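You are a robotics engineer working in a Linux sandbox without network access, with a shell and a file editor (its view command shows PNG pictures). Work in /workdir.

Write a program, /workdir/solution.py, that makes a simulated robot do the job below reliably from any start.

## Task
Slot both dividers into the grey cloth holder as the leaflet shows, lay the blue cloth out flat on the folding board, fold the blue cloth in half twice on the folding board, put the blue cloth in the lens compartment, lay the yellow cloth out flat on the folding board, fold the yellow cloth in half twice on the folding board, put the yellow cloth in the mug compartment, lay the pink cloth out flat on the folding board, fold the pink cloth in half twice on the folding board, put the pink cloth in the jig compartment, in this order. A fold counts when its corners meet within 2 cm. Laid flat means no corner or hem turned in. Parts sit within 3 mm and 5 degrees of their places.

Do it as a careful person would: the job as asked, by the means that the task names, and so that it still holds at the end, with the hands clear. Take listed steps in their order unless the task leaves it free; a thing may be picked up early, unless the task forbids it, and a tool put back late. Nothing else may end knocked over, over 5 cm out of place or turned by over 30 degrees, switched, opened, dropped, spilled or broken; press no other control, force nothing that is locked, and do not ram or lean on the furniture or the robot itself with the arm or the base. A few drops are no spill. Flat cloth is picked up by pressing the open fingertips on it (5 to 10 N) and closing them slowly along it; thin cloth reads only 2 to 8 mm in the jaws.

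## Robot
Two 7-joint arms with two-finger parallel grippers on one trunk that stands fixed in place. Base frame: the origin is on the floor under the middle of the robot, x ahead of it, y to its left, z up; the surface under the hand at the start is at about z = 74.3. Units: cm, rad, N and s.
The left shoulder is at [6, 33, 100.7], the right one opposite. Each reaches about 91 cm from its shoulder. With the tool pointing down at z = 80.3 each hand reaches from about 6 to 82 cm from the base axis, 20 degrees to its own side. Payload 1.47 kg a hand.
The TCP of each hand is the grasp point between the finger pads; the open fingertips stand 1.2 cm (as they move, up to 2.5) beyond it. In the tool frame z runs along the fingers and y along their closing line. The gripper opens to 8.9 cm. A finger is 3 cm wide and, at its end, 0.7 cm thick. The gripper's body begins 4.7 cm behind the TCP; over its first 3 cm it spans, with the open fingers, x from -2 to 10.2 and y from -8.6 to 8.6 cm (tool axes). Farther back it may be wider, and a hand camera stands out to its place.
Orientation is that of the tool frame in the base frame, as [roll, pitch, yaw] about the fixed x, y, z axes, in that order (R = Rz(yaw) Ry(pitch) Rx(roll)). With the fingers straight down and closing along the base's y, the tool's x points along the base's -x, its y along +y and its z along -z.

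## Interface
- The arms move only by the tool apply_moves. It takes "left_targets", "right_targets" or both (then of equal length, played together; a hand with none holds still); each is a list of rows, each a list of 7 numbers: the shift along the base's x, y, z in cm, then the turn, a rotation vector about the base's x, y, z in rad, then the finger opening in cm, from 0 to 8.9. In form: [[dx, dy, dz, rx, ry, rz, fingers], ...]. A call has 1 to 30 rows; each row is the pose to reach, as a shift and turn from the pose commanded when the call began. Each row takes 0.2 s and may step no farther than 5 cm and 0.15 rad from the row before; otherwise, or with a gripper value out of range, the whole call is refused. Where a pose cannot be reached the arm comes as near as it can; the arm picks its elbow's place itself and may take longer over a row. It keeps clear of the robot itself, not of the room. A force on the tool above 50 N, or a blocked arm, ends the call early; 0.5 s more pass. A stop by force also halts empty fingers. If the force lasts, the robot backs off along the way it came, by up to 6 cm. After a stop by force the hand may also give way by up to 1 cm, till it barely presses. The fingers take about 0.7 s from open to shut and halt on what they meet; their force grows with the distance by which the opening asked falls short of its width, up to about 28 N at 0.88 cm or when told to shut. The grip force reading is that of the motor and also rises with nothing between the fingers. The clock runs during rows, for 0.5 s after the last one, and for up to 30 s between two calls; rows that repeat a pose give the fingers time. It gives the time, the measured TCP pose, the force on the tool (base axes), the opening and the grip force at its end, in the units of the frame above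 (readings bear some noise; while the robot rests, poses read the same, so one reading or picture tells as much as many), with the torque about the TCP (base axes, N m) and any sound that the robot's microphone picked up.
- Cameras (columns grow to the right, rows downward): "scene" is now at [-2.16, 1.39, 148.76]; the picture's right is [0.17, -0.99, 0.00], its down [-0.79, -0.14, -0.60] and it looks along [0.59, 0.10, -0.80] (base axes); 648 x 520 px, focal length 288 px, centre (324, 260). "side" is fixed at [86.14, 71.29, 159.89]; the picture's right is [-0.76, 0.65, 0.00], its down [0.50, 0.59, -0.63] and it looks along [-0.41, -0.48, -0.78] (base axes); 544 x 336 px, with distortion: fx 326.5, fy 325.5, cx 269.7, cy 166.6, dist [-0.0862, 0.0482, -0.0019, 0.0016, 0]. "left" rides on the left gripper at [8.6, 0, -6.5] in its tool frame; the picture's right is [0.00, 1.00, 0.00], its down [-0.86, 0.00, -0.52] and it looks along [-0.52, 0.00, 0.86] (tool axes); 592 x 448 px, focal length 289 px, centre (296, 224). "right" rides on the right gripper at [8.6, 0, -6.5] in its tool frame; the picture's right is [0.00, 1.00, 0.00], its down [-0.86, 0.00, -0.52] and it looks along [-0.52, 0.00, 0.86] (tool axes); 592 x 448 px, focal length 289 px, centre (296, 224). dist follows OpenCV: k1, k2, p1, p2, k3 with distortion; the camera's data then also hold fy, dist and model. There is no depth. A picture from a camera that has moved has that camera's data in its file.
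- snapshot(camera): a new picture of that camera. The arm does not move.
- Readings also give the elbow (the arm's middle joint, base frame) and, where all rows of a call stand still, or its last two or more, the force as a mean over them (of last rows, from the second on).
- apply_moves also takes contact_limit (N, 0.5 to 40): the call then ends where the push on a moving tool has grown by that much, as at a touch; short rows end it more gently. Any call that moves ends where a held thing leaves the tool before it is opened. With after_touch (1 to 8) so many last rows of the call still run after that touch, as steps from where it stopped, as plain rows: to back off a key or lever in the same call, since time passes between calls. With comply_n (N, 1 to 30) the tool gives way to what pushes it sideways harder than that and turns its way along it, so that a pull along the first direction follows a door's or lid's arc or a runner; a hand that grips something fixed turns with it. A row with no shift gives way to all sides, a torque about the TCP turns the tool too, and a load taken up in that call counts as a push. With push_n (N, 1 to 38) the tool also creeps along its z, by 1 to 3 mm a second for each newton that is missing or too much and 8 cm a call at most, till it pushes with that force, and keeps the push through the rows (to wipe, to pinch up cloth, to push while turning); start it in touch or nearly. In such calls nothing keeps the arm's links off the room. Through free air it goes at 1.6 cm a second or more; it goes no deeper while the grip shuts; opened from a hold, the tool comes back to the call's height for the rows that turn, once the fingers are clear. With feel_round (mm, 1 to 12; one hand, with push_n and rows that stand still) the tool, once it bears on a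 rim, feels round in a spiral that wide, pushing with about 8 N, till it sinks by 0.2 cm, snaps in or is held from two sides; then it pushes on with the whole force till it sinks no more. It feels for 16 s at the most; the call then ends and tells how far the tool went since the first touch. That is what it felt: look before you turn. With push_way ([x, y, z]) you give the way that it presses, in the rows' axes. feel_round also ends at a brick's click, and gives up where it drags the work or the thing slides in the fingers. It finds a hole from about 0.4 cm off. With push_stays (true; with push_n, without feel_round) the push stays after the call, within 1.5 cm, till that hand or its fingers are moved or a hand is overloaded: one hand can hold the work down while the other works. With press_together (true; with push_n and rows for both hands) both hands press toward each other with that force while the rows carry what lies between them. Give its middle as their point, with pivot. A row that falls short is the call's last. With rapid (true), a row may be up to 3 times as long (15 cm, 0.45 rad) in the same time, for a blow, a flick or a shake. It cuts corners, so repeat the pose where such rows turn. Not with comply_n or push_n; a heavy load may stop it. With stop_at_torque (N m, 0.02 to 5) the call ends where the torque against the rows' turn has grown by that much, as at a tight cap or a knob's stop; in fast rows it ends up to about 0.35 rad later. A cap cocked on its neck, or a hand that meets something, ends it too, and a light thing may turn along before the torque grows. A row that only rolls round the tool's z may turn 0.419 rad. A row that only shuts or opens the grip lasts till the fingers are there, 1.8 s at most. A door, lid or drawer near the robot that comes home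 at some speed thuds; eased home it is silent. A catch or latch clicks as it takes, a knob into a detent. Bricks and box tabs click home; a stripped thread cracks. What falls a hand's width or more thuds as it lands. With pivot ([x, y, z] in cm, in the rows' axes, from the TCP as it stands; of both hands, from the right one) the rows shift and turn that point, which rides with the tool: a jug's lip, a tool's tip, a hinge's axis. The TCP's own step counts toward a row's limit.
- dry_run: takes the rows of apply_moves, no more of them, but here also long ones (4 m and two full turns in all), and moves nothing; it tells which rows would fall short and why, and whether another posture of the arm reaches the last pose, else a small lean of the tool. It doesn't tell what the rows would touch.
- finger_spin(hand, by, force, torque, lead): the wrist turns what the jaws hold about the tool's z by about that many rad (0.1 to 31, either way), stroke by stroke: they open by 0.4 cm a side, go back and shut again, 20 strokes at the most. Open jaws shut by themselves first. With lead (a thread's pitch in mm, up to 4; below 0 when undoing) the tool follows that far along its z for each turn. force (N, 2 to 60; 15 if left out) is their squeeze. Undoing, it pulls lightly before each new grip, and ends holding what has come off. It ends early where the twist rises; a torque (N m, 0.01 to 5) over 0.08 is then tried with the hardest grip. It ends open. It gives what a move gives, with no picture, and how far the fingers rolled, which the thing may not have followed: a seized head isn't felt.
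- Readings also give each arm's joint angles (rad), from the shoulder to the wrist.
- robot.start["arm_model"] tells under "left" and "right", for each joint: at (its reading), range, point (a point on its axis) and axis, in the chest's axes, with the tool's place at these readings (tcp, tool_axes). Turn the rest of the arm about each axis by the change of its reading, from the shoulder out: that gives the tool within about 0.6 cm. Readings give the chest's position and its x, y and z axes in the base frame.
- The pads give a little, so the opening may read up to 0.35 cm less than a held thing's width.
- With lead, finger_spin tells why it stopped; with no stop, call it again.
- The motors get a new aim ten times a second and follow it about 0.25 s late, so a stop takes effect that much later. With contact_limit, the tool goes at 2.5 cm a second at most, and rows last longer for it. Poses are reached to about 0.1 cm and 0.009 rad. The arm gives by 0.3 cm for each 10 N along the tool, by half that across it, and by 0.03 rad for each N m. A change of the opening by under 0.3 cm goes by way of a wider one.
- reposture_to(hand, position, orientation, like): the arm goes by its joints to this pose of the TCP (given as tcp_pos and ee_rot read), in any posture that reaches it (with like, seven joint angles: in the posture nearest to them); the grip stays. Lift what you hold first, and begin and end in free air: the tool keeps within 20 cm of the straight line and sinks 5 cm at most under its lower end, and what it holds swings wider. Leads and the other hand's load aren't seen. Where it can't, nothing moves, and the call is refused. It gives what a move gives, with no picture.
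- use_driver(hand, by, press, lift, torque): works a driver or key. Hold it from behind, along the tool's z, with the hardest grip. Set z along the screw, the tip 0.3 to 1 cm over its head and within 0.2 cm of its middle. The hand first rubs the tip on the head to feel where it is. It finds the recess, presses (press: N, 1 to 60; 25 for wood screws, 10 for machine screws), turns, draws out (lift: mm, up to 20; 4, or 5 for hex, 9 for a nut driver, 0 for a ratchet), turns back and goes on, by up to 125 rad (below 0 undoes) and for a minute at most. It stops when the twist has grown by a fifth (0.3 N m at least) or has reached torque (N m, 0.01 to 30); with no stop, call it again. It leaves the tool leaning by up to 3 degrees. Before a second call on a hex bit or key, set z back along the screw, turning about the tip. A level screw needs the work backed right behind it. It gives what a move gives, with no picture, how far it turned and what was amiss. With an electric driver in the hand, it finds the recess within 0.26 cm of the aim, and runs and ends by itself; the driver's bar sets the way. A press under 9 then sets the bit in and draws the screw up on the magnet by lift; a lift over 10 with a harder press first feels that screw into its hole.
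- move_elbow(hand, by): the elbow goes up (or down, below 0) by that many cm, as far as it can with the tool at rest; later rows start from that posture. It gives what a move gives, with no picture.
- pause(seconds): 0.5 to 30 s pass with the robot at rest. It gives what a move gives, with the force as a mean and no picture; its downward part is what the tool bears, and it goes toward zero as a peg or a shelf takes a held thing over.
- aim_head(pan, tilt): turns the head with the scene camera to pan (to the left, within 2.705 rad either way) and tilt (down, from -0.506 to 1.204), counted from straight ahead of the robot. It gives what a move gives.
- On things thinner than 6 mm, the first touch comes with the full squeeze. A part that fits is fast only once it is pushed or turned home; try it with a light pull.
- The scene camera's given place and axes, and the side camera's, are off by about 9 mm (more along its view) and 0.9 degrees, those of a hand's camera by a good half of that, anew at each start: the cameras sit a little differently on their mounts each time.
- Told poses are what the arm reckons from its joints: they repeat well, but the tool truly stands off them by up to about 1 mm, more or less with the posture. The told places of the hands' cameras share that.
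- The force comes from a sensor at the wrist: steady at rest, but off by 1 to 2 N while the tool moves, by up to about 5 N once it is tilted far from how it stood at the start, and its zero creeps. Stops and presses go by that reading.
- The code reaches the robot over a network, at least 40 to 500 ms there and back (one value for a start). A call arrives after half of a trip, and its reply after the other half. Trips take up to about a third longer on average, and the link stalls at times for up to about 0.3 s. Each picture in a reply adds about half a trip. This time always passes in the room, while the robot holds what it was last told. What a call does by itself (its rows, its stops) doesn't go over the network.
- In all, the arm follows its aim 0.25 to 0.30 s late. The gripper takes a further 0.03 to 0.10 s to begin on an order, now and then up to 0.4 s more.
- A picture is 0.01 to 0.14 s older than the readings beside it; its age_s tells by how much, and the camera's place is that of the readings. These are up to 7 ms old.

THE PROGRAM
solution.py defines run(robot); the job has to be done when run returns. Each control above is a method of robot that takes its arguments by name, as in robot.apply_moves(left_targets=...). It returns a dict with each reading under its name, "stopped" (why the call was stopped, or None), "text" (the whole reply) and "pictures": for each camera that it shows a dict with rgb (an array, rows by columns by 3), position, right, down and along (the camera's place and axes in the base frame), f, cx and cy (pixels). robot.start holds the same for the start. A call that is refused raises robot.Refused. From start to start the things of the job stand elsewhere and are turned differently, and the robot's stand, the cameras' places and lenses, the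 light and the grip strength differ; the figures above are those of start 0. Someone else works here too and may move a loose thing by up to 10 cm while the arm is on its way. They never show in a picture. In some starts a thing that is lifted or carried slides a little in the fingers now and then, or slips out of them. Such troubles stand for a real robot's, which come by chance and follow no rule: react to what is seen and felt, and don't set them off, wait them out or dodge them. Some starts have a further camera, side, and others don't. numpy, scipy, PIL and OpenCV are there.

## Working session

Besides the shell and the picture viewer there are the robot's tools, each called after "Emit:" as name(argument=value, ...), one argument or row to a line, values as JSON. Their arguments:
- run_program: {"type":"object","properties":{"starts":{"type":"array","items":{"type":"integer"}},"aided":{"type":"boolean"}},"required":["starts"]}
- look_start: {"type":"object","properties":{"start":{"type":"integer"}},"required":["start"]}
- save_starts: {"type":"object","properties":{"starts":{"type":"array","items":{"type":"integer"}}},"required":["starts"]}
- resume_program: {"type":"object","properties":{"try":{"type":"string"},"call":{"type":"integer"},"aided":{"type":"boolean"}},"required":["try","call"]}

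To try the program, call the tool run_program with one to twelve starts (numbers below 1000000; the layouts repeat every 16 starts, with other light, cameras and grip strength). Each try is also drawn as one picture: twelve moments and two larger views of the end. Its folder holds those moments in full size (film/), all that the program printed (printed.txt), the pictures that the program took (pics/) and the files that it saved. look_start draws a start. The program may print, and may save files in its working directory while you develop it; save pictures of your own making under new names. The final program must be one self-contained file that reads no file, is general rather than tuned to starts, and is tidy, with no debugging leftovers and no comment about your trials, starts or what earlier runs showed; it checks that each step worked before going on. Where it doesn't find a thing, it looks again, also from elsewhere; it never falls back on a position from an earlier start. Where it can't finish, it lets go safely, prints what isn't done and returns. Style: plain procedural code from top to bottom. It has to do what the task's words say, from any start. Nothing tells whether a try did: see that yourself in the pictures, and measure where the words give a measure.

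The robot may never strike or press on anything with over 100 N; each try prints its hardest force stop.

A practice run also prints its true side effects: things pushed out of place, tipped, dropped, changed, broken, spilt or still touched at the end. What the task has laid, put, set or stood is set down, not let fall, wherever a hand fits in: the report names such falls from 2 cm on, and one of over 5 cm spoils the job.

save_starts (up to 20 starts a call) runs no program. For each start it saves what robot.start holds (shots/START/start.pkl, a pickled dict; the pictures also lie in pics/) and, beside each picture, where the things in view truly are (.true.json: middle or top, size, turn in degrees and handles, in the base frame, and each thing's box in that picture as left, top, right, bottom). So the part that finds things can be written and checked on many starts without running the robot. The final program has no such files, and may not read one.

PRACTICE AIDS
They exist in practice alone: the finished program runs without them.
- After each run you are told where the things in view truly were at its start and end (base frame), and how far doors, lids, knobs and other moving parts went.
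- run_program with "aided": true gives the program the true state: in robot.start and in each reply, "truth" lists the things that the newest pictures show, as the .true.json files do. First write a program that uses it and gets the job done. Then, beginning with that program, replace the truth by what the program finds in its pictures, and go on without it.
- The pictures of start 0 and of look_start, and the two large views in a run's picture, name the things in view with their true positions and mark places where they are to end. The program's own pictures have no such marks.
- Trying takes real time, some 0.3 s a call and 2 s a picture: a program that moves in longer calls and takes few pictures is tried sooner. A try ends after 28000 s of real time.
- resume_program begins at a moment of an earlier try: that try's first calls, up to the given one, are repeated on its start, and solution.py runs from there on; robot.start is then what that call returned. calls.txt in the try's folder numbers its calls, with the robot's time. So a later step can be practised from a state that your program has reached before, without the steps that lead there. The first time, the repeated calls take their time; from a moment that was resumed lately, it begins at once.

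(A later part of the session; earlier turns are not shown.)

```bash
cd /workdir && cat src/00_head.py src/10_motion.py
```

```text
"""Slot two dividers into the cloth holder, then lay out, fold and stow three cloths.

A hand pose is the vector (x, y, z, yaw, lean x, lean y, opening): the place of the shut
fingertips, the direction in which the hand camera stands out, the angle by which the
fingers point away from straight down, and the finger opening. Units are cm, rad and N.
"""
import contextlib
import itertools

import cv2
import numpy as np
from scipy.ndimage import gaussian_filter1d, maximum_filter1d
from scipy.optimize import least_squares
from scipy.spatial.transform import Rotation

# The robot.
HANDS = ("left", "right")
SIDE = {"left": 1, "right": -1}
OTHER = {"left": "right", "right": "left"}
TIP = 2.45              # shut fingertips beyond the TCP
WIDE = 8.9              # full finger opening
FINGER = 3.0            # width of a finger
FINGER_LINK = 5.5       # the fingers swing on links this long, and so draw back as they open
HAND_LENGTH = 27.15     # fingertips to wrist, along the tool
WRIST_OFFSET = 7.6      # tool axis to wrist
ARM_LENGTH = 64.9       # shoulder to wrist, stretched
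HANDS_APART = 13.0      # least distance between the shut hands
PLATFORM = 16.1         # front edge of the plate that the arms stand on
DOWN = [0, 0, -1]
UP = np.array([0, 0, 1])
CAMERA_AT = np.array([8.6, 0.0, -6.5 - TIP])    # from the fingertips, in tool axes

# The things.
WORK_LEVEL = 74.3       # rough height of the work surface, till it has been touched
BOARD = 32.0
BOARD_THICK = 0.3
CLOTH = 26.0
GRID = 13.23            # spacing of the white lines on the folding board
HOLDER = 34.2
HOLDER_FLOOR = 0.1      # above the top of the board
DIVIDER_LENGTH = 33.8
DIVIDER_THICK = 0.4
DIVIDER_HEIGHT = 4.5
BITE = 4.7              # from a cloth's edge to the inner finger, for a pinch
INSET = 1.6             # from the other edge to the middle of the fingers
HANG = 23.0             # of a cloth, below the fingers that hold its hem
SCOOP_ROLL = 0.62       # of the hand that grips a cloth at the table's edge
SCOOP_DEPTH = {2: 2.7, 4: 3.2}      # from the cloth's edge to those fingertips, by its layers
CREEP = 0.6             # of the inner layers towards the open end, as a strip is folded
FLAP = 0.4              # how much farther than that the edge falls when it is turned over and let go
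DIP = 0.11              # tilt at which a divider's first end goes into its slot
SLOTS = {"green": np.pi / 2, "orange": 0.0}     # in the leaflet's order, as yaw in the holder
NOTCH = {"green": 1, "orange": -1}              # up or down
SEARCH_PLACES = [(0, 0, 0), (0, 32, 0), (20, 32, 0), (0, 55, 0), (0, -37, 0), (20, 0, 0)]       # round the board
LABELS = {"blue": (-8.6, 8.6, 0), "yellow": (-8.6, -8.6, 0), "pink": (8.6, 8.6, 0)}
HUES = {"blue": (214, 22), "yellow": (46, 15), "pink": (350, 22), "green": (137, 28), "orange": (21, 10)}
TINTS = {"blue": (-1, 0, 1), "yellow": (0.4, 0.6, -1.2), "pink": (1, -1.5, 0.5)}      # weights of red, green, blue


class Unfinished(Exception):
    """A step of the job could not be completed."""


# ---------------------------------------------------------------- geometry

def unit(v):
    return np.asarray(v, float) / max(np.linalg.norm(v), 1e-9)


def heading(angle):
    return np.array([np.cos(angle), np.sin(angle)])


def bearing(v):
    return np.arctan2(v[1], v[0])


def wrapped(angle, near=0.0, period=2 * np.pi):
    return near + (angle - near + period / 2) % period - period / 2


def from_frame(frame, points):
    """Base coordinates of points given in a level frame (x, y, z, yaw)."""
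    return Rotation.from_euler("z", frame[3]).apply(np.array(points, float)) + frame[:3]


def into_frame(frame, points):
    return Rotation.from_euler("z", -frame[3]).apply(np.array(points, float) - frame[:3])


def pose(xy, z, yaw, lean=(0.0, 0.0), opening=0.0):
    return np.array([xy[0], xy[1], z, yaw, lean[0], lean[1], opening], float)


def changed(q, xy=None, z=None, yaw=None, lean=None, opening=None, by=None):
    q = np.array(q, float)
    for where, value in ((slice(0, 2), xy), (2, z), (3, yaw), (slice(4, 6), lean), (6, opening)):
        if value is not None:
            q[where] = value
    if by is not None:
        q[:len(by)] += by
    return q


def tool_axes(q):
    turn = Rotation.from_rotvec([q[5], -q[4], 0]) * Rotation.from_euler("z", q[3])
    return turn.as_matrix() * [1, -1, -1]


def pose_of(tip, axes, near_yaw, opening):
    down = axes[:, 2]
    lean = unit(down[:2]) * np.arctan2(np.hypot(*down[:2]), -down[2])
    out = Rotation.from_rotvec([-lean[1], lean[0], 0]).apply(axes[:, 0].copy())
    return pose(tip, tip[2], wrapped(bearing(out), near_yaw), lean, opening)


def swung(q, pivot, turn):
    """A pose, turned about a point by a rotation vector."""
    rotation = Rotation.from_rotvec(turn)
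    return pose_of(pivot + rotation.apply(q[:3] - pivot), rotation.as_matrix() @ tool_axes(q), q[3] + turn[2], q[6])


def drawn_back(opening):
    """How much shorter the fingers are at an opening than at their longest."""
    return FINGER_LINK - np.sqrt(FINGER_LINK ** 2 - (opening / 2 - 0.9) ** 2)


# ---------------------------------------------------------------- moving

def connect(robot):
    """The record of all that is known of the robot and the things."""
    start = robot.start
    job = {"robot": robot, "pose": {}, "aim": {}, "shoulder": {}, "mount": {}, "slotted": 0}
    job["opening"] = {h: min(start[h + "_opening"], WIDE) for h in HANDS}
    for hand in HANDS:
        joint = np.array(start["arm_model"][hand]["point"][0])
        job["shoulder"][hand] = start["chest position"] + joint @ np.array(start["chest axes"])
    take_readings(job, start)
    return job


def take_readings(job, reply):
    job["reply"] = reply
    for hand in HANDS:
        axes = Rotation.from_euler("xyz", reply[hand + "_ee_rot"]).as_matrix()
        tip = reply[hand + "_tcp_pos"] + TIP * axes[:, 2]
        near = azimuth(job, hand, tip) + SIDE[hand] * reply[hand + "_joint angles"][6]
        job["pose"][hand] = pose_of(tip, axes, near, job["opening"][hand])
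    return reply


def azimuth(job, hand, point):
    """Direction from the shoulder to a point: the yaw at which the wrist is in mid range."""
    return bearing(np.asarray(point)[:2] - job["shoulder"][hand][:2])


def stretch(job, hand, q):
    """Distance from the shoulder to the wrist at a pose."""
    down = tool_axes(q)[:, 2]
    span = q[:3] - HAND_LENGTH * down - job["shoulder"][hand]
    along = span @ down
    return np.hypot(along, np.linalg.norm(span - along * down) - WRIST_OFFSET)


def within_reach(job, hand, q):
    """The pose, leaning no more than the arm needs to get there."""
    q = np.array(q, float)
    for _ in range(25):
        if stretch(job, hand, q) < ARM_LENGTH - 2.5:
            break
        q[4:6] += 0.03 * heading(azimuth(job, hand, q))
    return q


def fell_short(reply):
    return bool(reply["stopped"]) or "out of reach" in reply["text"]


def send(job, rows, **options):
    for hand in rows:
        job["opening"][hand] = rows[hand][-1][6]
        job["aim"].pop(hand, None)
    targets = {h + "_targets": np.array(rows[h], float).tolist() for h in rows}
    return take_readings(job, job["robot"].apply_moves(**targets, **options))


def row_between(start, end):
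    first, last = tool_axes(start), tool_axes(end)
    shift = end[:3] - start[:3] - TIP * (last - first)[:, 2]
    return [*shift, *Rotation.from_matrix(last @ first.T).as_rotvec(), np.clip(end[6], 0, WIDE)]


def commanded(job, hand):
    """The pose that the hand was last told to take, as far as that is known."""
    return job["aim"].get(hand, job["pose"][hand])


def move(job, ways, step=4.3, turn=0.13, hold=0, **options):
    """Take each hand through its poses, in time with the other. True if it got to the end."""
    ways = {h: np.vstack([commanded(job, h), way]) for h, way in ways.items()}
    legs = np.diff(np.array(list(ways.values())), axis=1)
    counts = np.maximum(np.linalg.norm(legs[..., :3], axis=2) / step,
                        np.linalg.norm(legs[..., 3:6], axis=2) / turn).max(axis=0)
    times = [i + k / n for i, n in enumerate(counts.astype(int) + 1) for k in range(1, n + 1)]
    times += times[-1:] * hold
    for part in np.array_split(times, (len(times) + 29) // 30):
        poses = {h: np.transpose([np.interp(part, range(len(way)), c) for c in way.T]) for h, way in ways.items()}
        rows = {h: [row_between(commanded(job, h), q) for q in poses[h]] for h in ways}
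        if fell_short(send(job, rows, **options)):
            return False
        for hand in ways:
            lag = job["pose"][hand] - poses[hand][-1]
            if np.abs(lag[:3]).max() < 0.25 and np.abs(lag[3:6]).max() < 0.025:
                job["aim"][hand] = poses[hand][-1] + 0.4 * lag
    return True


def set_fingers(job, hands, opening, rows=1, **options):
    """Open or shut the fingers evenly over some rows, with the arms at rest."""
    steps = {h: np.linspace(job["opening"][h], opening, rows + 1)[1:] for h in hands}
    return send(job, {h: [[0] * 6 + [w] for w in steps[h]] for h in hands}, **options)


def touch_down(job, hand, lowest, force=3.0, step=0.25):
    """Lower the hand till it meets something. The fingertips' height then, or None."""
    if move(job, {hand: changed(commanded(job, hand), z=lowest)}, step=step, contact_limit=force):
        return None
    return job["pose"][hand][2]


def rise(job, hands, z, **options):
    move(job, {h: changed(commanded(job, h), z=max(z, job["pose"][h][2])) for h in hands}, **options)


def untwist(job, hand):
    """Bring an arm that has wound itself up back to its plain posture, with the hand where it is."""
    joints = job["reply"][hand + "_joint angles"]
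    if abs(joints[2]) > 1.2 or abs(joints[4]) > 1.2:
        q = job["pose"][hand]
        ahead = azimuth(job, hand, q)
        like = [ahead, 0, 0, joints[3], 0, abs(joints[5]), SIDE[hand] * (q[3] - ahead)]
        with contextlib.suppress(job["robot"].Refused):
            take_readings(job, job["robot"].reposture_to(
                hand=hand, position=job["reply"][hand + "_tcp_pos"], orientation=job["reply"][hand + "_ee_rot"],
                like=[float(angle) for angle in like]))
            job["aim"].pop(hand, None)
```

```bash
cd /workdir && cat src/50_cloth.py
```

```text
# ---------------------------------------------------------------- finding and gripping cloth

V = {}  #D


def on_board(job, xy):
    """Board coordinates of a point or of points."""
    return (np.asarray(xy)[..., :2] - job["board"][:2]) @ np.column_stack(
        [heading(job["board"][3]), heading(job["board"][3] + np.pi / 2)])


def board_point(job, x, y):
    return from_frame(job["board"], [x, y, 0])[:2]


def holder_gap(job, xy):
    """How far a point lies outside the holder."""
    return np.abs(into_frame(job["holder"], [*xy[:2], 0])[:2]).max() - HOLDER / 2


def ground(job, xy):
    """The height of the board or the table at a point."""
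    return job["board"][2] if np.abs(on_board(job, xy)).max() < BOARD / 2 + 1 else job["table"]


def nearer_hand(job, xy):
    """The hand on whose side of the board a point lies; on the board, the one that reaches it better."""
    aside = on_board(job, xy)[1]
    if abs(aside) > BOARD / 2:
        return "left" if aside > 0 else "right"
    return min(HANDS, key=lambda h: abs(np.linalg.norm(xy[:2] - job["shoulder"][h][:2]) - 47))


def seen_whole(view, outline, z):
    """True if neither the picture's border nor the open fingers cut the outline."""
    pixels = project(view, np.column_stack([outline, np.full(len(outline), z)]))
    aside, low = ((pixels - [view["cx"], view["cy"]]) / view["f"]).T
    return in_picture(view, pixels, 4).all() and not np.any((low > 0.13) & (np.abs(aside) > 0.3))


def find_cloth(job, colour, place=None, height=46.0, above=0.2):
    """The cloth's outline, from a close look at where it should be, or else wherever it is."""
    z = job["board"][2] + above

    def finder(view):
        return cloth_outline(view, colour, z)

    for _ in range(5):
        if place is None:
            park(job)
            outline = head_search(job, finder)
            if outline is None:
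                outline = hand_search(job, finder, from_frame(job["board"], SEARCH_PLACES))
            if outline is None:
                break
        else:
            hand = nearer_hand(job, place)
            park(job, [OTHER[hand]])
            view = look_at(job, hand, [*place, z], height)
            untwist(job, hand)
            outline = finder(view)
            if outline is not None and seen_whole(view, outline, z):
                others = (cloth_outline(view, other, z) for other in LABELS if other != colour)
                job["others"] = [other for other in others if other is not None]
                return outline
            height = min(height + 6, 58)
        place = None if outline is None else (outline.min(axis=0) + outline.max(axis=0)) / 2
    raise Unfinished("it is not to be seen")


def still_there(job, hand, colour, outline):
    """True if the cloth round the waiting hand lies as the outline says."""
    view = look(job, hand)
    q = job["pose"][hand]
    middle = q[:2] + heading(q[3])
    points = level_grid(middle - 6, middle + 6, job["board"][2] + 0.4, 1)
    share, seen = resample(view, cloth_share(view, colour), points)
    seen &= project(view, points)[..., 1] < view["cy"] + 0.1 * view["f"]
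    depths = np.array([depth_in(outline, point) for point in points[seen]])
    return np.sum(((share[seen] > 0.5) != (depths > 0)) & (np.abs(depths) > 1.0)) < 5


def leaning_along(job, hand, q):
    """The pose, leaning as far as the arm needs, but so that both fingertips stay at one height."""
    way = heading(q[3]) * np.sign(np.cos(q[3] - azimuth(job, hand, q)))
    leant = [changed(q, lean=q[4:6] + lean * way) for lean in np.arange(0, 0.3, 0.03)]
    return next((p for p in leant if stretch(job, hand, p) < ARM_LENGTH - 1.2), None)


def reaching(job, hand, q):
    leant = leaning_along(job, hand, q)
    return within_reach(job, hand, q) if leant is None else leant


def work_fingers(job, hand, openings, drift, force):
    """Go through these openings while pressing down; the hand shifts by the drift for each cm that they grow."""
    rows = [[*(w - job["opening"][hand]) * np.append(drift, 0), 0, 0, 0, w] for w in openings]
    send(job, {hand: rows}, push_n=force, push_way=DOWN)


def holds_cloth(job, hands):
    return all(0.02 < job["reply"][h + "_opening"] < 2.2 for h in hands)


def hover(job, grips):
    """Bring the open hands over their grips."""
    return move(job, {h: reaching(job, h, changed(q, by=(0, 0, 10))) for h, q in grips.items()}, hold=1)


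def pinch(job, hand, grip, drift):
    """Press the open fingers on the cloth and shut them. True if they then hold some."""
    above = 4.5 if holder_gap(job, grip) > 2 else 8
    if not move(job, {hand: changed(reaching(job, hand, grip), by=(0, 0, above))}):
        return False
    touch_down(job, hand, grip[2] - 1.0, step=0.4)
    work_fingers(job, hand, np.clip(np.arange(grip[6] + 1, -2, -0.5), 0, grip[6]), drift, 5.5)
    return holds_cloth(job, [hand])


def holding_pose(job, hand, xy, z, yaw, lean):
    """The shut pose whose lowest point is at this height."""
    q = reaching(job, hand, pose(xy, z, yaw, lean))
    return changed(q, by=(0, 0, np.abs(tool_axes(q)[2, :2]) @ (FINGER / 2, 0.7)))


def let_cloth_go(job, hands, opening=4.5):
    """Open the fingers just clear of what is under them and take the hands up."""
    rise(job, hands, job["board"][2] + 0.8)
    move(job, {h: changed(commanded(job, h), opening=max(opening, job["opening"][h])) for h in hands}, hold=3)
    clear_cloth(job, hands)


def clear_cloth(job, hands):
    rise(job, hands, job["board"][2] + 5, step=1.5)
    rise(job, hands, job["board"][2] + 11)


def set_down(job, poses, force):
    """Bring the fingertips down on the cloth at these poses. True if the hands got there."""
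    if not (hover(job, poses) and move(job, {h: changed(q, by=(0, 0, 2.5)) for h, q in poses.items()})):
        return False
    for hand, q in poses.items():
        touch_down(job, hand, q[2] - 1.8, force, step=0.4)
    return True


def pin_down(job, hand):
    set_fingers(job, [hand], job["opening"][hand], 3, push_n=9, push_way=DOWN, push_stays=True)


def slide(job, ways):
    """Press the fingertips on the cloth at their first poses and slide it along through the others."""
    ways = {h: [reaching(job, h, q) for q in way] for h, way in ways.items()}
    park(job, [h for h in HANDS if h not in ways])
    if set_down(job, {h: way[0] for h, way in ways.items()}, 4):
        ways = {h: [changed(q, z=job["pose"][h][2]) for q in way[:1] * 3 + way] for h, way in ways.items()}
        move(job, ways, step=1.0, turn=0.1, hold=1, push_n=6, push_way=DOWN)
    clear_cloth(job, ways)


def shove(job, point, along, goal, turn):
    """Slide and turn the cloth under one hand, with its open fingertips one behind the other along a direction."""
    hand = nearer_hand(job, goal)
    yaw = wrapped(along + np.pi / 2, azimuth(job, hand, goal) - turn / 2, np.pi)
    first = pose(point, job["board"][2], yaw, opening=8.5)
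    slide(job, {hand: [first, changed(first, xy=goal, yaw=yaw + turn)]})


def stroke(job, hand, pin, start, end):
    """Pin the cloth under the other hand and wipe over it lightly, easing off at the end so that it doesn't snap back."""
    yaw = wrapped(bearing(end - start) - SIDE[hand] * np.pi / 2, job["board"][3])
    if set_down(job, {h: reaching(job, h, pose(xy, ground(job, xy), yaw)) for h, xy in ((OTHER[hand], pin), (hand, start))}, 2):
        pin_down(job, OTHER[hand])
        way = [changed(job["pose"][hand], xy=xy) for xy in (start, end, end - 0.3 * unit(end - start))]
        move(job, {hand: way}, step=max(np.linalg.norm(end - start) / 24, 0.3), push_n=V.get("wipe", 2.5), push_way=DOWN)
        mark(job, DBG["colour"], "stroked")  #D
    clear_cloth(job, HANDS)


def room_on(job, outline, direction):
    """How far one can go from the middle of the cloth while staying well on it and on the board."""
    middle = middle_of(outline)
    return next(r for r in np.arange(0, BOARD, 0.5) if depth_in(outline, middle + r * direction) < 2.5
                or np.abs(on_board(job, middle + r * direction)).max() > BOARD / 2 - 1.5)


def swivel(job, outline, turn):
    """Turn the cloth and bring it to the middle of the board, under both hands if there is room for them."""
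    farthest = ((outline - middle_of(outline)) @ heading(job["board"][3] - turn)).max()
    centre, parts = board_point(job, min(CLOTH / 2 - farthest, 0), 0), int(abs(turn) / 1.9) + 1
    turn /= parts
    for _ in range(parts):
        middle = middle_of(outline)
        yaws = job["board"][3] - turn / 2 + (0.95 - abs(turn) / 2) * np.linspace(-1, 1, 7)
        yaw = max(yaws, key=lambda a: sum(room_on(job, outline, outer_side(h, a)) for h in HANDS))
        room = {h: min(room_on(job, outline, outer_side(h, yaw)), 12) for h in HANDS}
        if sum(room.values()) < HANDS_APART + 2:
            shove(job, middle, yaw + np.pi / 2, centre, turn)
        else:
            slide(job, {h: [pose(middle + t * (centre - middle) + room[h] * outer_side(h, yaw + t * turn),
                                 job["board"][2], yaw + t * turn) for t in np.linspace(0, 1, 13)] for h in HANDS})
        outline = centre + (outline - middle) @ np.array([heading(turn), heading(turn + np.pi / 2)])


# ---------------------------------------------------------------- laying a cloth out

def grab(job, hand, outline, point):
    """Pinch a crumpled cloth just inside a corner of its outline. True if it is held."""
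    around = outline[np.linalg.norm(outline - point, axis=1) < 7].mean(axis=0)
    inward = bearing(0.8 * around + 0.2 * middle_of(outline) - point)
    xy = point + 3.6 * heading(inward)
    grip = pose(xy, ground(job, xy), wrapped(inward + np.pi / 2, azimuth(job, hand, xy), np.pi), opening=4.0)
    park(job, [OTHER[hand]])
    if hover(job, {hand: grip}) and pinch(job, hand, grip, (0, 0)):
        mark(job, DBG["colour"], "pinched")  #D
        return True
    let_cloth_go(job, [hand])
    return False


def drag(job, hand, way, turn):
    """Pull the held cloth along points (x, y, height) of the board, turning the hand, and smooth the pinch out."""
    yaws = job["pose"][hand][3] + turn * np.minimum(np.linspace(0, 1.5, len(way)), 1)
    points = from_frame(job["board"], way)
    if move(job, {hand: [reaching(job, hand, pose(p, p[2], yaw)) for p, yaw in zip(points, yaws)]}, step=2.2):
        closing = outer_side(hand, yaws[-1])
        touch_down(job, hand, job["table"] - 0.3)
        work_fingers(job, hand, [0.7] * 3 + list(np.arange(0.7, 5, 0.35)) + [4.5],
                     closing * np.sign(closing @ (points[-1] - points[-2])[:2]) / 2, 5)
    let_cloth_go(job, [hand])


def apart_from_others(job, point):
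    """How far a point is from the other cloths, including what may be hidden of them."""
    return min((-depth_in(cv2.convexHull(o.astype(np.float32)), point) for o in job["others"]), default=99.0)


def leading_point(job, outline, towards, attempt):
    """A point of the outline by which to pull the cloth that way: a corner if there is one, away from other cloths."""
    middle = middle_of(outline)
    choice = [(c["place"], c["flaw"]) for c in corners_of(outline)] + [(point, 1.7) for point in outline[::25]]
    costs = [flaw - 2.5 * unit(point - middle) @ unit(towards) + max(9 - apart_from_others(job, point), 0) / 2
             for point, flaw in choice]
    return choice[np.argsort(costs)[attempt // 2 % 3]][0]


def fetch_cloth(job, outline, attempt):
    """Drag a cloth from the table on to the board, which also pulls it open."""
    middle = middle_of(outline)
    hand = nearer_hand(job, middle)
    side = SIDE[hand]
    point = leading_point(job, outline, heading(job["board"][3] - side * 2.0), attempt)
    if grab(job, hand, outline, point):
        x, y = on_board(job, job["pose"][hand])
        way = [(x, y - side, 1.2), (min(x, 6), min(y * side - 3, 18) * side, 1.2), (7, 10 * side, 1.2),
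               (7, 4 * side, 1.2), (-1, -4 * side, 1.2), (-7.5, -10.5 * side, 1.1)]
        drag(job, hand, way, wrapped(job["board"][3] - side * 2.36 - bearing(point - middle)))


def pull_open(job, outline, attempt):
    """Draw a corner of a bunched cloth out as far as the board allows, having made room for that."""
    middle = middle_of(outline)
    point = leading_point(job, outline, heading(2.4 * attempt), 0)
    way = on_board(job, point) - on_board(job, middle)
    end = 12 * way / np.abs(way).max()
    shift = board_point(job, *-0.45 * end) - middle
    shove(job, middle, bearing(point - middle), middle + shift, 0)
    hand = nearer_hand(job, job["board"])
    if grab(job, hand, outline + shift, point + shift):
        start = on_board(job, job["pose"][hand])
        drag(job, hand, [(*start, 2), (*(start + end) / 2, 3), (*end, 1.2)], 0)


def wall_gap(job, xy):
    """How far a point is from the holder's walls and from the dividers that are in it."""
    local = np.abs(into_frame(job["holder"], [*xy[:2], 0])[:2])
    return max(holder_gap(job, xy), min(*local[:job["slotted"]], *HOLDER / 2 - local))


def free_spot(job, outline):
    """Where a cloth that lies in or on the holder can be pinched clear of the walls, and the hand's yaw for it."""
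    middle = middle_of(outline)
    choice = [middle + share * (point - middle) for share in (0, 0.3, 0.6) for point in outline[::40]]
    xy = max(choice, key=lambda p: min(wall_gap(job, p), 6) + min(depth_in(outline, p), 2.5))
    return xy, max(job["holder"][3] + np.array([0, np.pi / 2]),
                   key=lambda a: min(wall_gap(job, xy + 3 * outer_side(h, a)) for h in HANDS))


def lift_out(job, xy, leading):
    """Pinch a cloth in the holder and lay it on the board without turning it, moving in the leading direction."""
    hand = nearer_hand(job, xy)
    grip = pose(xy, ground(job, xy), wrapped(leading, azimuth(job, hand, xy), np.pi), opening=4.5)
    park(job, [OTHER[hand]])
    if hover(job, {hand: grip}) and pinch(job, hand, grip, (0, 0)):
        mark(job, DBG["colour"], "pinched")  #D
        start, way = on_board(job, xy), heading(leading - job["board"][3])
        course = [(*start - 4 * way, 9), (*start - 4 * way, HANG + 3)]
        drag(job, hand, course + [(*x * way, z) for x, z in ((-6, HANG + 3), (-6, 12), (0, 6), (7, 1.8))], 0)
    else:
        let_cloth_go(job, [hand])


def hook(job, hand, point, inward):
    """Pin the cloth with one finger and sweep the other in over its edge, lower each time. True once it catches a layer."""
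    xy = point + 1.4 * heading(inward)
    grip = pose(xy, ground(job, xy), wrapped(inward + np.pi / 2, azimuth(job, hand, xy), np.pi), opening=5.6)
    park(job, [OTHER[hand]])
    hover(job, {hand: grip})
    for roll in (0.1, 0.07, 0.045, 0.02, 0, -0.03):
        if pinch(job, hand, changed(grip, lean=-roll * heading(inward)), -heading(inward) / 2):
            V["roll"] = roll; mark(job, DBG["colour"], "hooked")  #D
            return True
        rise(job, [hand], grip[2] + 3)
    clear_cloth(job, [hand])
    return False


def point_on_side(outline, side, share):
    a, b = edge_towards(quadrangle(outline), side)[:2]
    return outline[np.linalg.norm(outline - (a + share * (b - a)), axis=1).argmin()]


def peel(job, colour, side, share=0.5):
    """Open a fold: make room, hook the top layer at a share of one side and turn it back across the cloth."""
    outline = find_cloth(job, colour, job["board"][:2])
    mark(job, colour, "peel")  #D
    middle, way = middle_of(outline), heading(side - job["board"][3])
    end = -12.5 * way
    shift = (board_point(job, *-end) - point_on_side(outline, side, share)) @ heading(side)
    shove(job, middle, side + np.pi / 2, board_point(job, *(on_board(job, middle) @ way + shift) * way), 0)
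    outline = find_cloth(job, colour, job["board"][:2])
    hand = nearer_hand(job, job["board"])
    if hook(job, hand, point_on_side(outline, side, share), side + np.pi):
        start = on_board(job, job["pose"][hand])
        height = np.linalg.norm(end - start) / 3
        drag(job, hand, [(*start + t * (end - start), z) for t, z in ((0.02, 2), (0.3, height), (0.6, height), (1, 1.3))], 0)


def hem_grips(job, ends):
    """Both hands' grips at the ends of a hem, and how far apart they are once shut.

    The fingers close along the hem, or aslant as far as it takes to keep the hands apart."""
    span, inward = np.linalg.norm(ends[1] - ends[0]), bearing(ends[1] - ends[0]) + np.pi / 2
    along = np.clip((span - HANDS_APART) / 2, INSET, BITE)
    across = np.sqrt(BITE ** 2 + INSET ** 2 - along ** 2)
    slant = np.pi / 2 * (BITE - along) / (BITE - INSET)
    grips = {}
    for hand, corner in zip(("right", "left"), ends):
        yaw = wrapped(inward + np.pi, job["board"][3]) + SIDE[hand] * slant
        xy = corner + across * heading(inward) + along * heading(inward + SIDE[hand] * np.pi / 2)
        grips[hand] = pose(xy + 2 * outer_side(hand, yaw), ground(job, xy), yaw, opening=4.0)
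    return grips, span - 2 * along


def outer_side(hand, yaw):
    """The direction from the inner finger to the outer one, of a hand that holds a hem."""
    return heading(yaw + SIDE[hand] * np.pi / 2)


def take_hem(job, colour, outline, grips):
    """Pinch the cloth with each hand, the inner finger staying put, and raise it a little. Unless both hold it, it is let go."""
    if not (hover(job, grips) and all(still_there(job, h, colour, outline) for h in HANDS)):
        return False
    for hand, grip in grips.items():
        for _ in range(2):
            if pinch(job, hand, grip, outer_side(hand, grip[3]) / 2):
                break
            rise(job, [hand], grip[2] + 5.5)
    if holds_cloth(job, HANDS):
        mark(job, colour, "pinched")  #D
        back = -heading(np.mean([job["pose"][h][3] for h in HANDS]))
        move(job, {h: changed(job["pose"][h], by=(*2 * back, 4)) for h in HANDS}, step=1.5)
        if holds_cloth(job, HANDS):
            return True
        move(job, {h: changed(job["pose"][h], by=-2 * back, z=grips[h][2] + 1) for h in HANDS}, step=1.5)
    let_cloth_go(job, HANDS)
    return False


def draw_out(job, apart, course, lean=0.0):
    """Lift the hem that the hands hold, set it square across the board and take it along a course of (x, height)."""
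    outward = np.mean([job["pose"][h][3] for h in HANDS])
    rising = min(job["pose"][h][2] for h in HANDS) < job["board"][2] + 10
    ways = {}
    for hand in HANDS:
        q = job["pose"][hand]
        points = from_frame(job["board"], [(x, SIDE[hand] * apart / 2, z) for x, z in course])
        way = [changed(q, by=-4 * heading(outward), z=job["board"][2] + 12)] if rising else []
        way += [pose(p, p[2], q[3] + job["board"][3] - outward, lean * heading(job["board"][3])) for p in points]
        ways[hand] = [reaching(job, hand, p) for p in way]
    if not move(job, ways, step=2.2):
        move(job, {h: ways[h][-1:] for h in HANDS}, step=2.2)


def shake(job):
    """Swing the cloth that hangs from both hands to and fro, so that its creases fall open."""
    rows = [[*x * heading(job["board"][3]), 0, 0, 0, 0, 0] for x in (3, 6, 0, -6, 0, 6, 0, -6, 0, 4, 0, -2, 0, 0, 0, 0)]
    mark(job, DBG["colour"], "hang")  #D
    send(job, {h: rows for h in HANDS}, rapid=True)
    mark(job, DBG["colour"], "shaken")  #D


def pull_pleat(job, hand, first):
    """Open the fingers on the cloth, the inner one staying put, and ease off so that it doesn't snap back."""
    openings = [first] * 3 + list(np.arange(first, 4.65, 0.35)) + [4.6, 4.2]
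    work_fingers(job, hand, openings, outer_side(hand, job["pose"][hand][3]) / 2, 3)


def steer_hem(job, middle, yaw, apart, course):
    """Take the held hem near its place, by stages of (slack, distance before the place, height, step)."""
    for slack, back, height, step in course:
        places = {h: middle + (apart - slack) / 2 * outer_side(h, yaw) - back * heading(yaw) for h in HANDS}
        yaws = {h: job["pose"][h][3] + yaw - np.mean([job["pose"][g][3] for g in HANDS]) for h in HANDS}
        move(job, {h: holding_pose(job, h, places[h], job["board"][2] + height, yaws[h], -0.03 * outer_side(h, yaws[h]))
                   for h in HANDS}, step=step)
        mark(job, DBG["colour"], "steer %.1f %.1f" % (slack, back))  #D


def lay_hem(job, middle, yaw, apart, height, pulls):
    """Set the pinches down with their flaps trailing outward. In turn one hand pins the cloth, the other flattens it."""
    steer_hem(job, middle, yaw, apart, [(0, 0.3, height + 1.4, 0.9), (1.6, 0, height + 0.5, 0.4), (0, 0, height + 0.35, 0.4)])
    mark(job, DBG["colour"], "held")  #D
    for hand in HANDS:
        touch_down(job, hand, job["table"] - 0.3)
    for first, hand in itertools.product((0.7, 2.4)[:pulls], HANDS):
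        pin_down(job, OTHER[hand])
        if job["opening"][hand] > first:
            lifted = changed(job["pose"][hand], by=(0, 0, 1.6))
            closer = changed(lifted, by=(first - lifted[6]) / 2 * outer_side(hand, lifted[3]), opening=first)
            move(job, {hand: [lifted, lifted, closer, closer, changed(closer, by=(0, 0, -1.3))]}, step=0.8)
            touch_down(job, hand, job["table"] - 0.3, force=2)
        pull_pleat(job, hand, first)
        mark(job, DBG["colour"], "pull %s %d" % (hand, first))  #D
    mark(job, DBG["colour"], "open")  #D
    clear_cloth(job, HANDS)


def spread(job, apart):
    """Shake the held cloth out, wipe its lower end up over the table's edge and draw it out flat over the board."""
    front, end = job["front"], CLOTH / 2 - 3
    room = min(np.linalg.norm(board_point(job, front, 0) - job["shoulder"][h][:2]) - 12.5 for h in HANDS)
    behind = front - np.clip(room, 0, 5)
    draw_out(job, apart, [(-8, HANG + 5)])
    shake(job)
    draw_out(job, apart, [(behind, HANG + 4), (behind, HANG), (behind + 2, HANG - 8)], -0.2)
    draw_out(job, apart, [(front + 7, HANG - 8), (front + 13, HANG - 6), (end - 5, 6), (end - 1.5, 2.5)])
    lay_hem(job, board_point(job, end, 0), job["board"][3], apart, 0, 2)


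def smoothing_strokes(job, outline):
    """Strokes towards the places where the cloth lacks a corner, the worst first: hand, pin, start and end."""
    square, strokes = whole_square(outline), []
    for corner in sorted(square, key=lambda point: depth_in(outline, point)):
        lacking = -depth_in(outline, corner)
        hand = max(HANDS, key=lambda h: (corner - square.mean(axis=0)) @ outer_side(h, job["board"][3]))
        aside = job["board"][3] + SIDE[hand] * np.pi / 2
        way = heading(aside + np.clip(wrapped(bearing(corner - square.mean(axis=0)) - aside), -0.95, 0.95))
        line = [p for p in corner - np.outer(np.arange(1, 36, 0.5), way) if np.abs(on_board(job, p)).max() < BOARD / 2]
        inside = [p for p in line if depth_in(outline, p) > 2]
        free = [p for p in inside if np.linalg.norm(p - inside[-1]) > HANDS_APART]
        if lacking > 1.3 and free:
            start = min(free, key=lambda p: abs(np.linalg.norm(p - corner) - lacking - min(lacking, 3) - 2.5))
            strokes.append((hand, inside[-1], start, line[0]))
    return [s for s in strokes if np.linalg.norm(s[3] - s[2]) > 2]


def turn_to_far_side(job, edge):
    """The turn of the cloth that would make this edge its far one."""
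    return wrapped(job["board"][3] + np.pi / 2 - bearing(edge["ends"][1] - edge["ends"][0]))


def in_both_hands_reach(job, edge):
    corners = on_board(job, edge["ends"])
    return (abs(turn_to_far_side(job, edge)) < 0.75 and np.abs(corners[:, 0]).max() < BOARD / 2 + 1
            and min(apart_from_others(job, corner) for corner in edge["ends"]) > 2
            and min(holder_gap(job, corner) for corner in edge["ends"]) > 3)


def lay_out(job, colour, place):
    """Work on the cloth till it lies flat and square on the board. Its outline then."""
    spreads = turns = near_misses = stalls = widest = wasted = area = 0
    for attempt in range(60):
        outline = find_cloth(job, colour, place)
        wasted *= area_of(outline) / CLOTH ** 2 < area + 0.02
        place, middle, area = job["board"][:2], middle_of(outline), area_of(outline) / CLOTH ** 2
        strokes = smoothing_strokes(job, outline)[wasted:2]
        flat = lies_flat(outline, np.clip(near_misses / 6 - 0.3, 0, 1))
        near_misses += lies_flat(outline, 1)
        if area > min(widest + 0.04, 0.8):
            widest, stalls = area, 0
        favour = 3 if flat else 0.3 * turns if turns else (0.2, 0.1, -1)[min(spreads, 2)]
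        edge = min(edges_of(outline), default=None,
                   key=lambda e: e["flaw"] + 0.05 * abs(turn_to_far_side(job, e)) - favour * in_both_hands_reach(job, e))
        if holder_gap(job, middle) <= 2:
            mark(job, colour, "unfold")  #D
            lift_out(job, *free_spot(job, outline))
        elif np.abs(on_board(job, middle)).max() > BOARD / 2:
            mark(job, colour, "fetch")  #D
            fetch_cloth(job, outline, attempt)
        elif stalls > 2 or fills(outline, (CLOTH, CLOTH / 2 - 0.5), 2.6):
            peel(job, colour, job["board"][3])
            widest = spreads = turns = 0
        elif strokes and area > 0.4 and not flat:
            V["stroke"] = rnd(on_board(job, strokes[0][1:]), 1); mark(job, colour, "wipe")  #D
            stroke(job, *strokes[0])
            wasted += 1
        elif edge is None or turns > 2:
            mark(job, colour, "pull")  #D
            pull_open(job, outline, attempt)
            stalls, turns = stalls + 1, 0
        elif not in_both_hands_reach(job, edge) or flat and np.abs(on_board(job, outline)).max() > BOARD / 2:
            mark(job, colour, "turn%.1f" % turn_to_far_side(job, edge))  #D
            swivel(job, outline, turn_to_far_side(job, edge))
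            spreads, turns = 0, turns + 1
        elif flat:
            mark(job, colour, "end")  #D
            return outline
        else:
            mark(job, colour, "spread")  #D
            grips, apart = hem_grips(job, edge["ends"])
            if take_hem(job, colour, outline, grips):
                spread(job, apart + edge["length"] - edge["span"] - 0.4)
            spreads, stalls, turns, wasted = spreads + 1, stalls + 1, 0, 0
    raise Unfinished("it would not lie flat")
```

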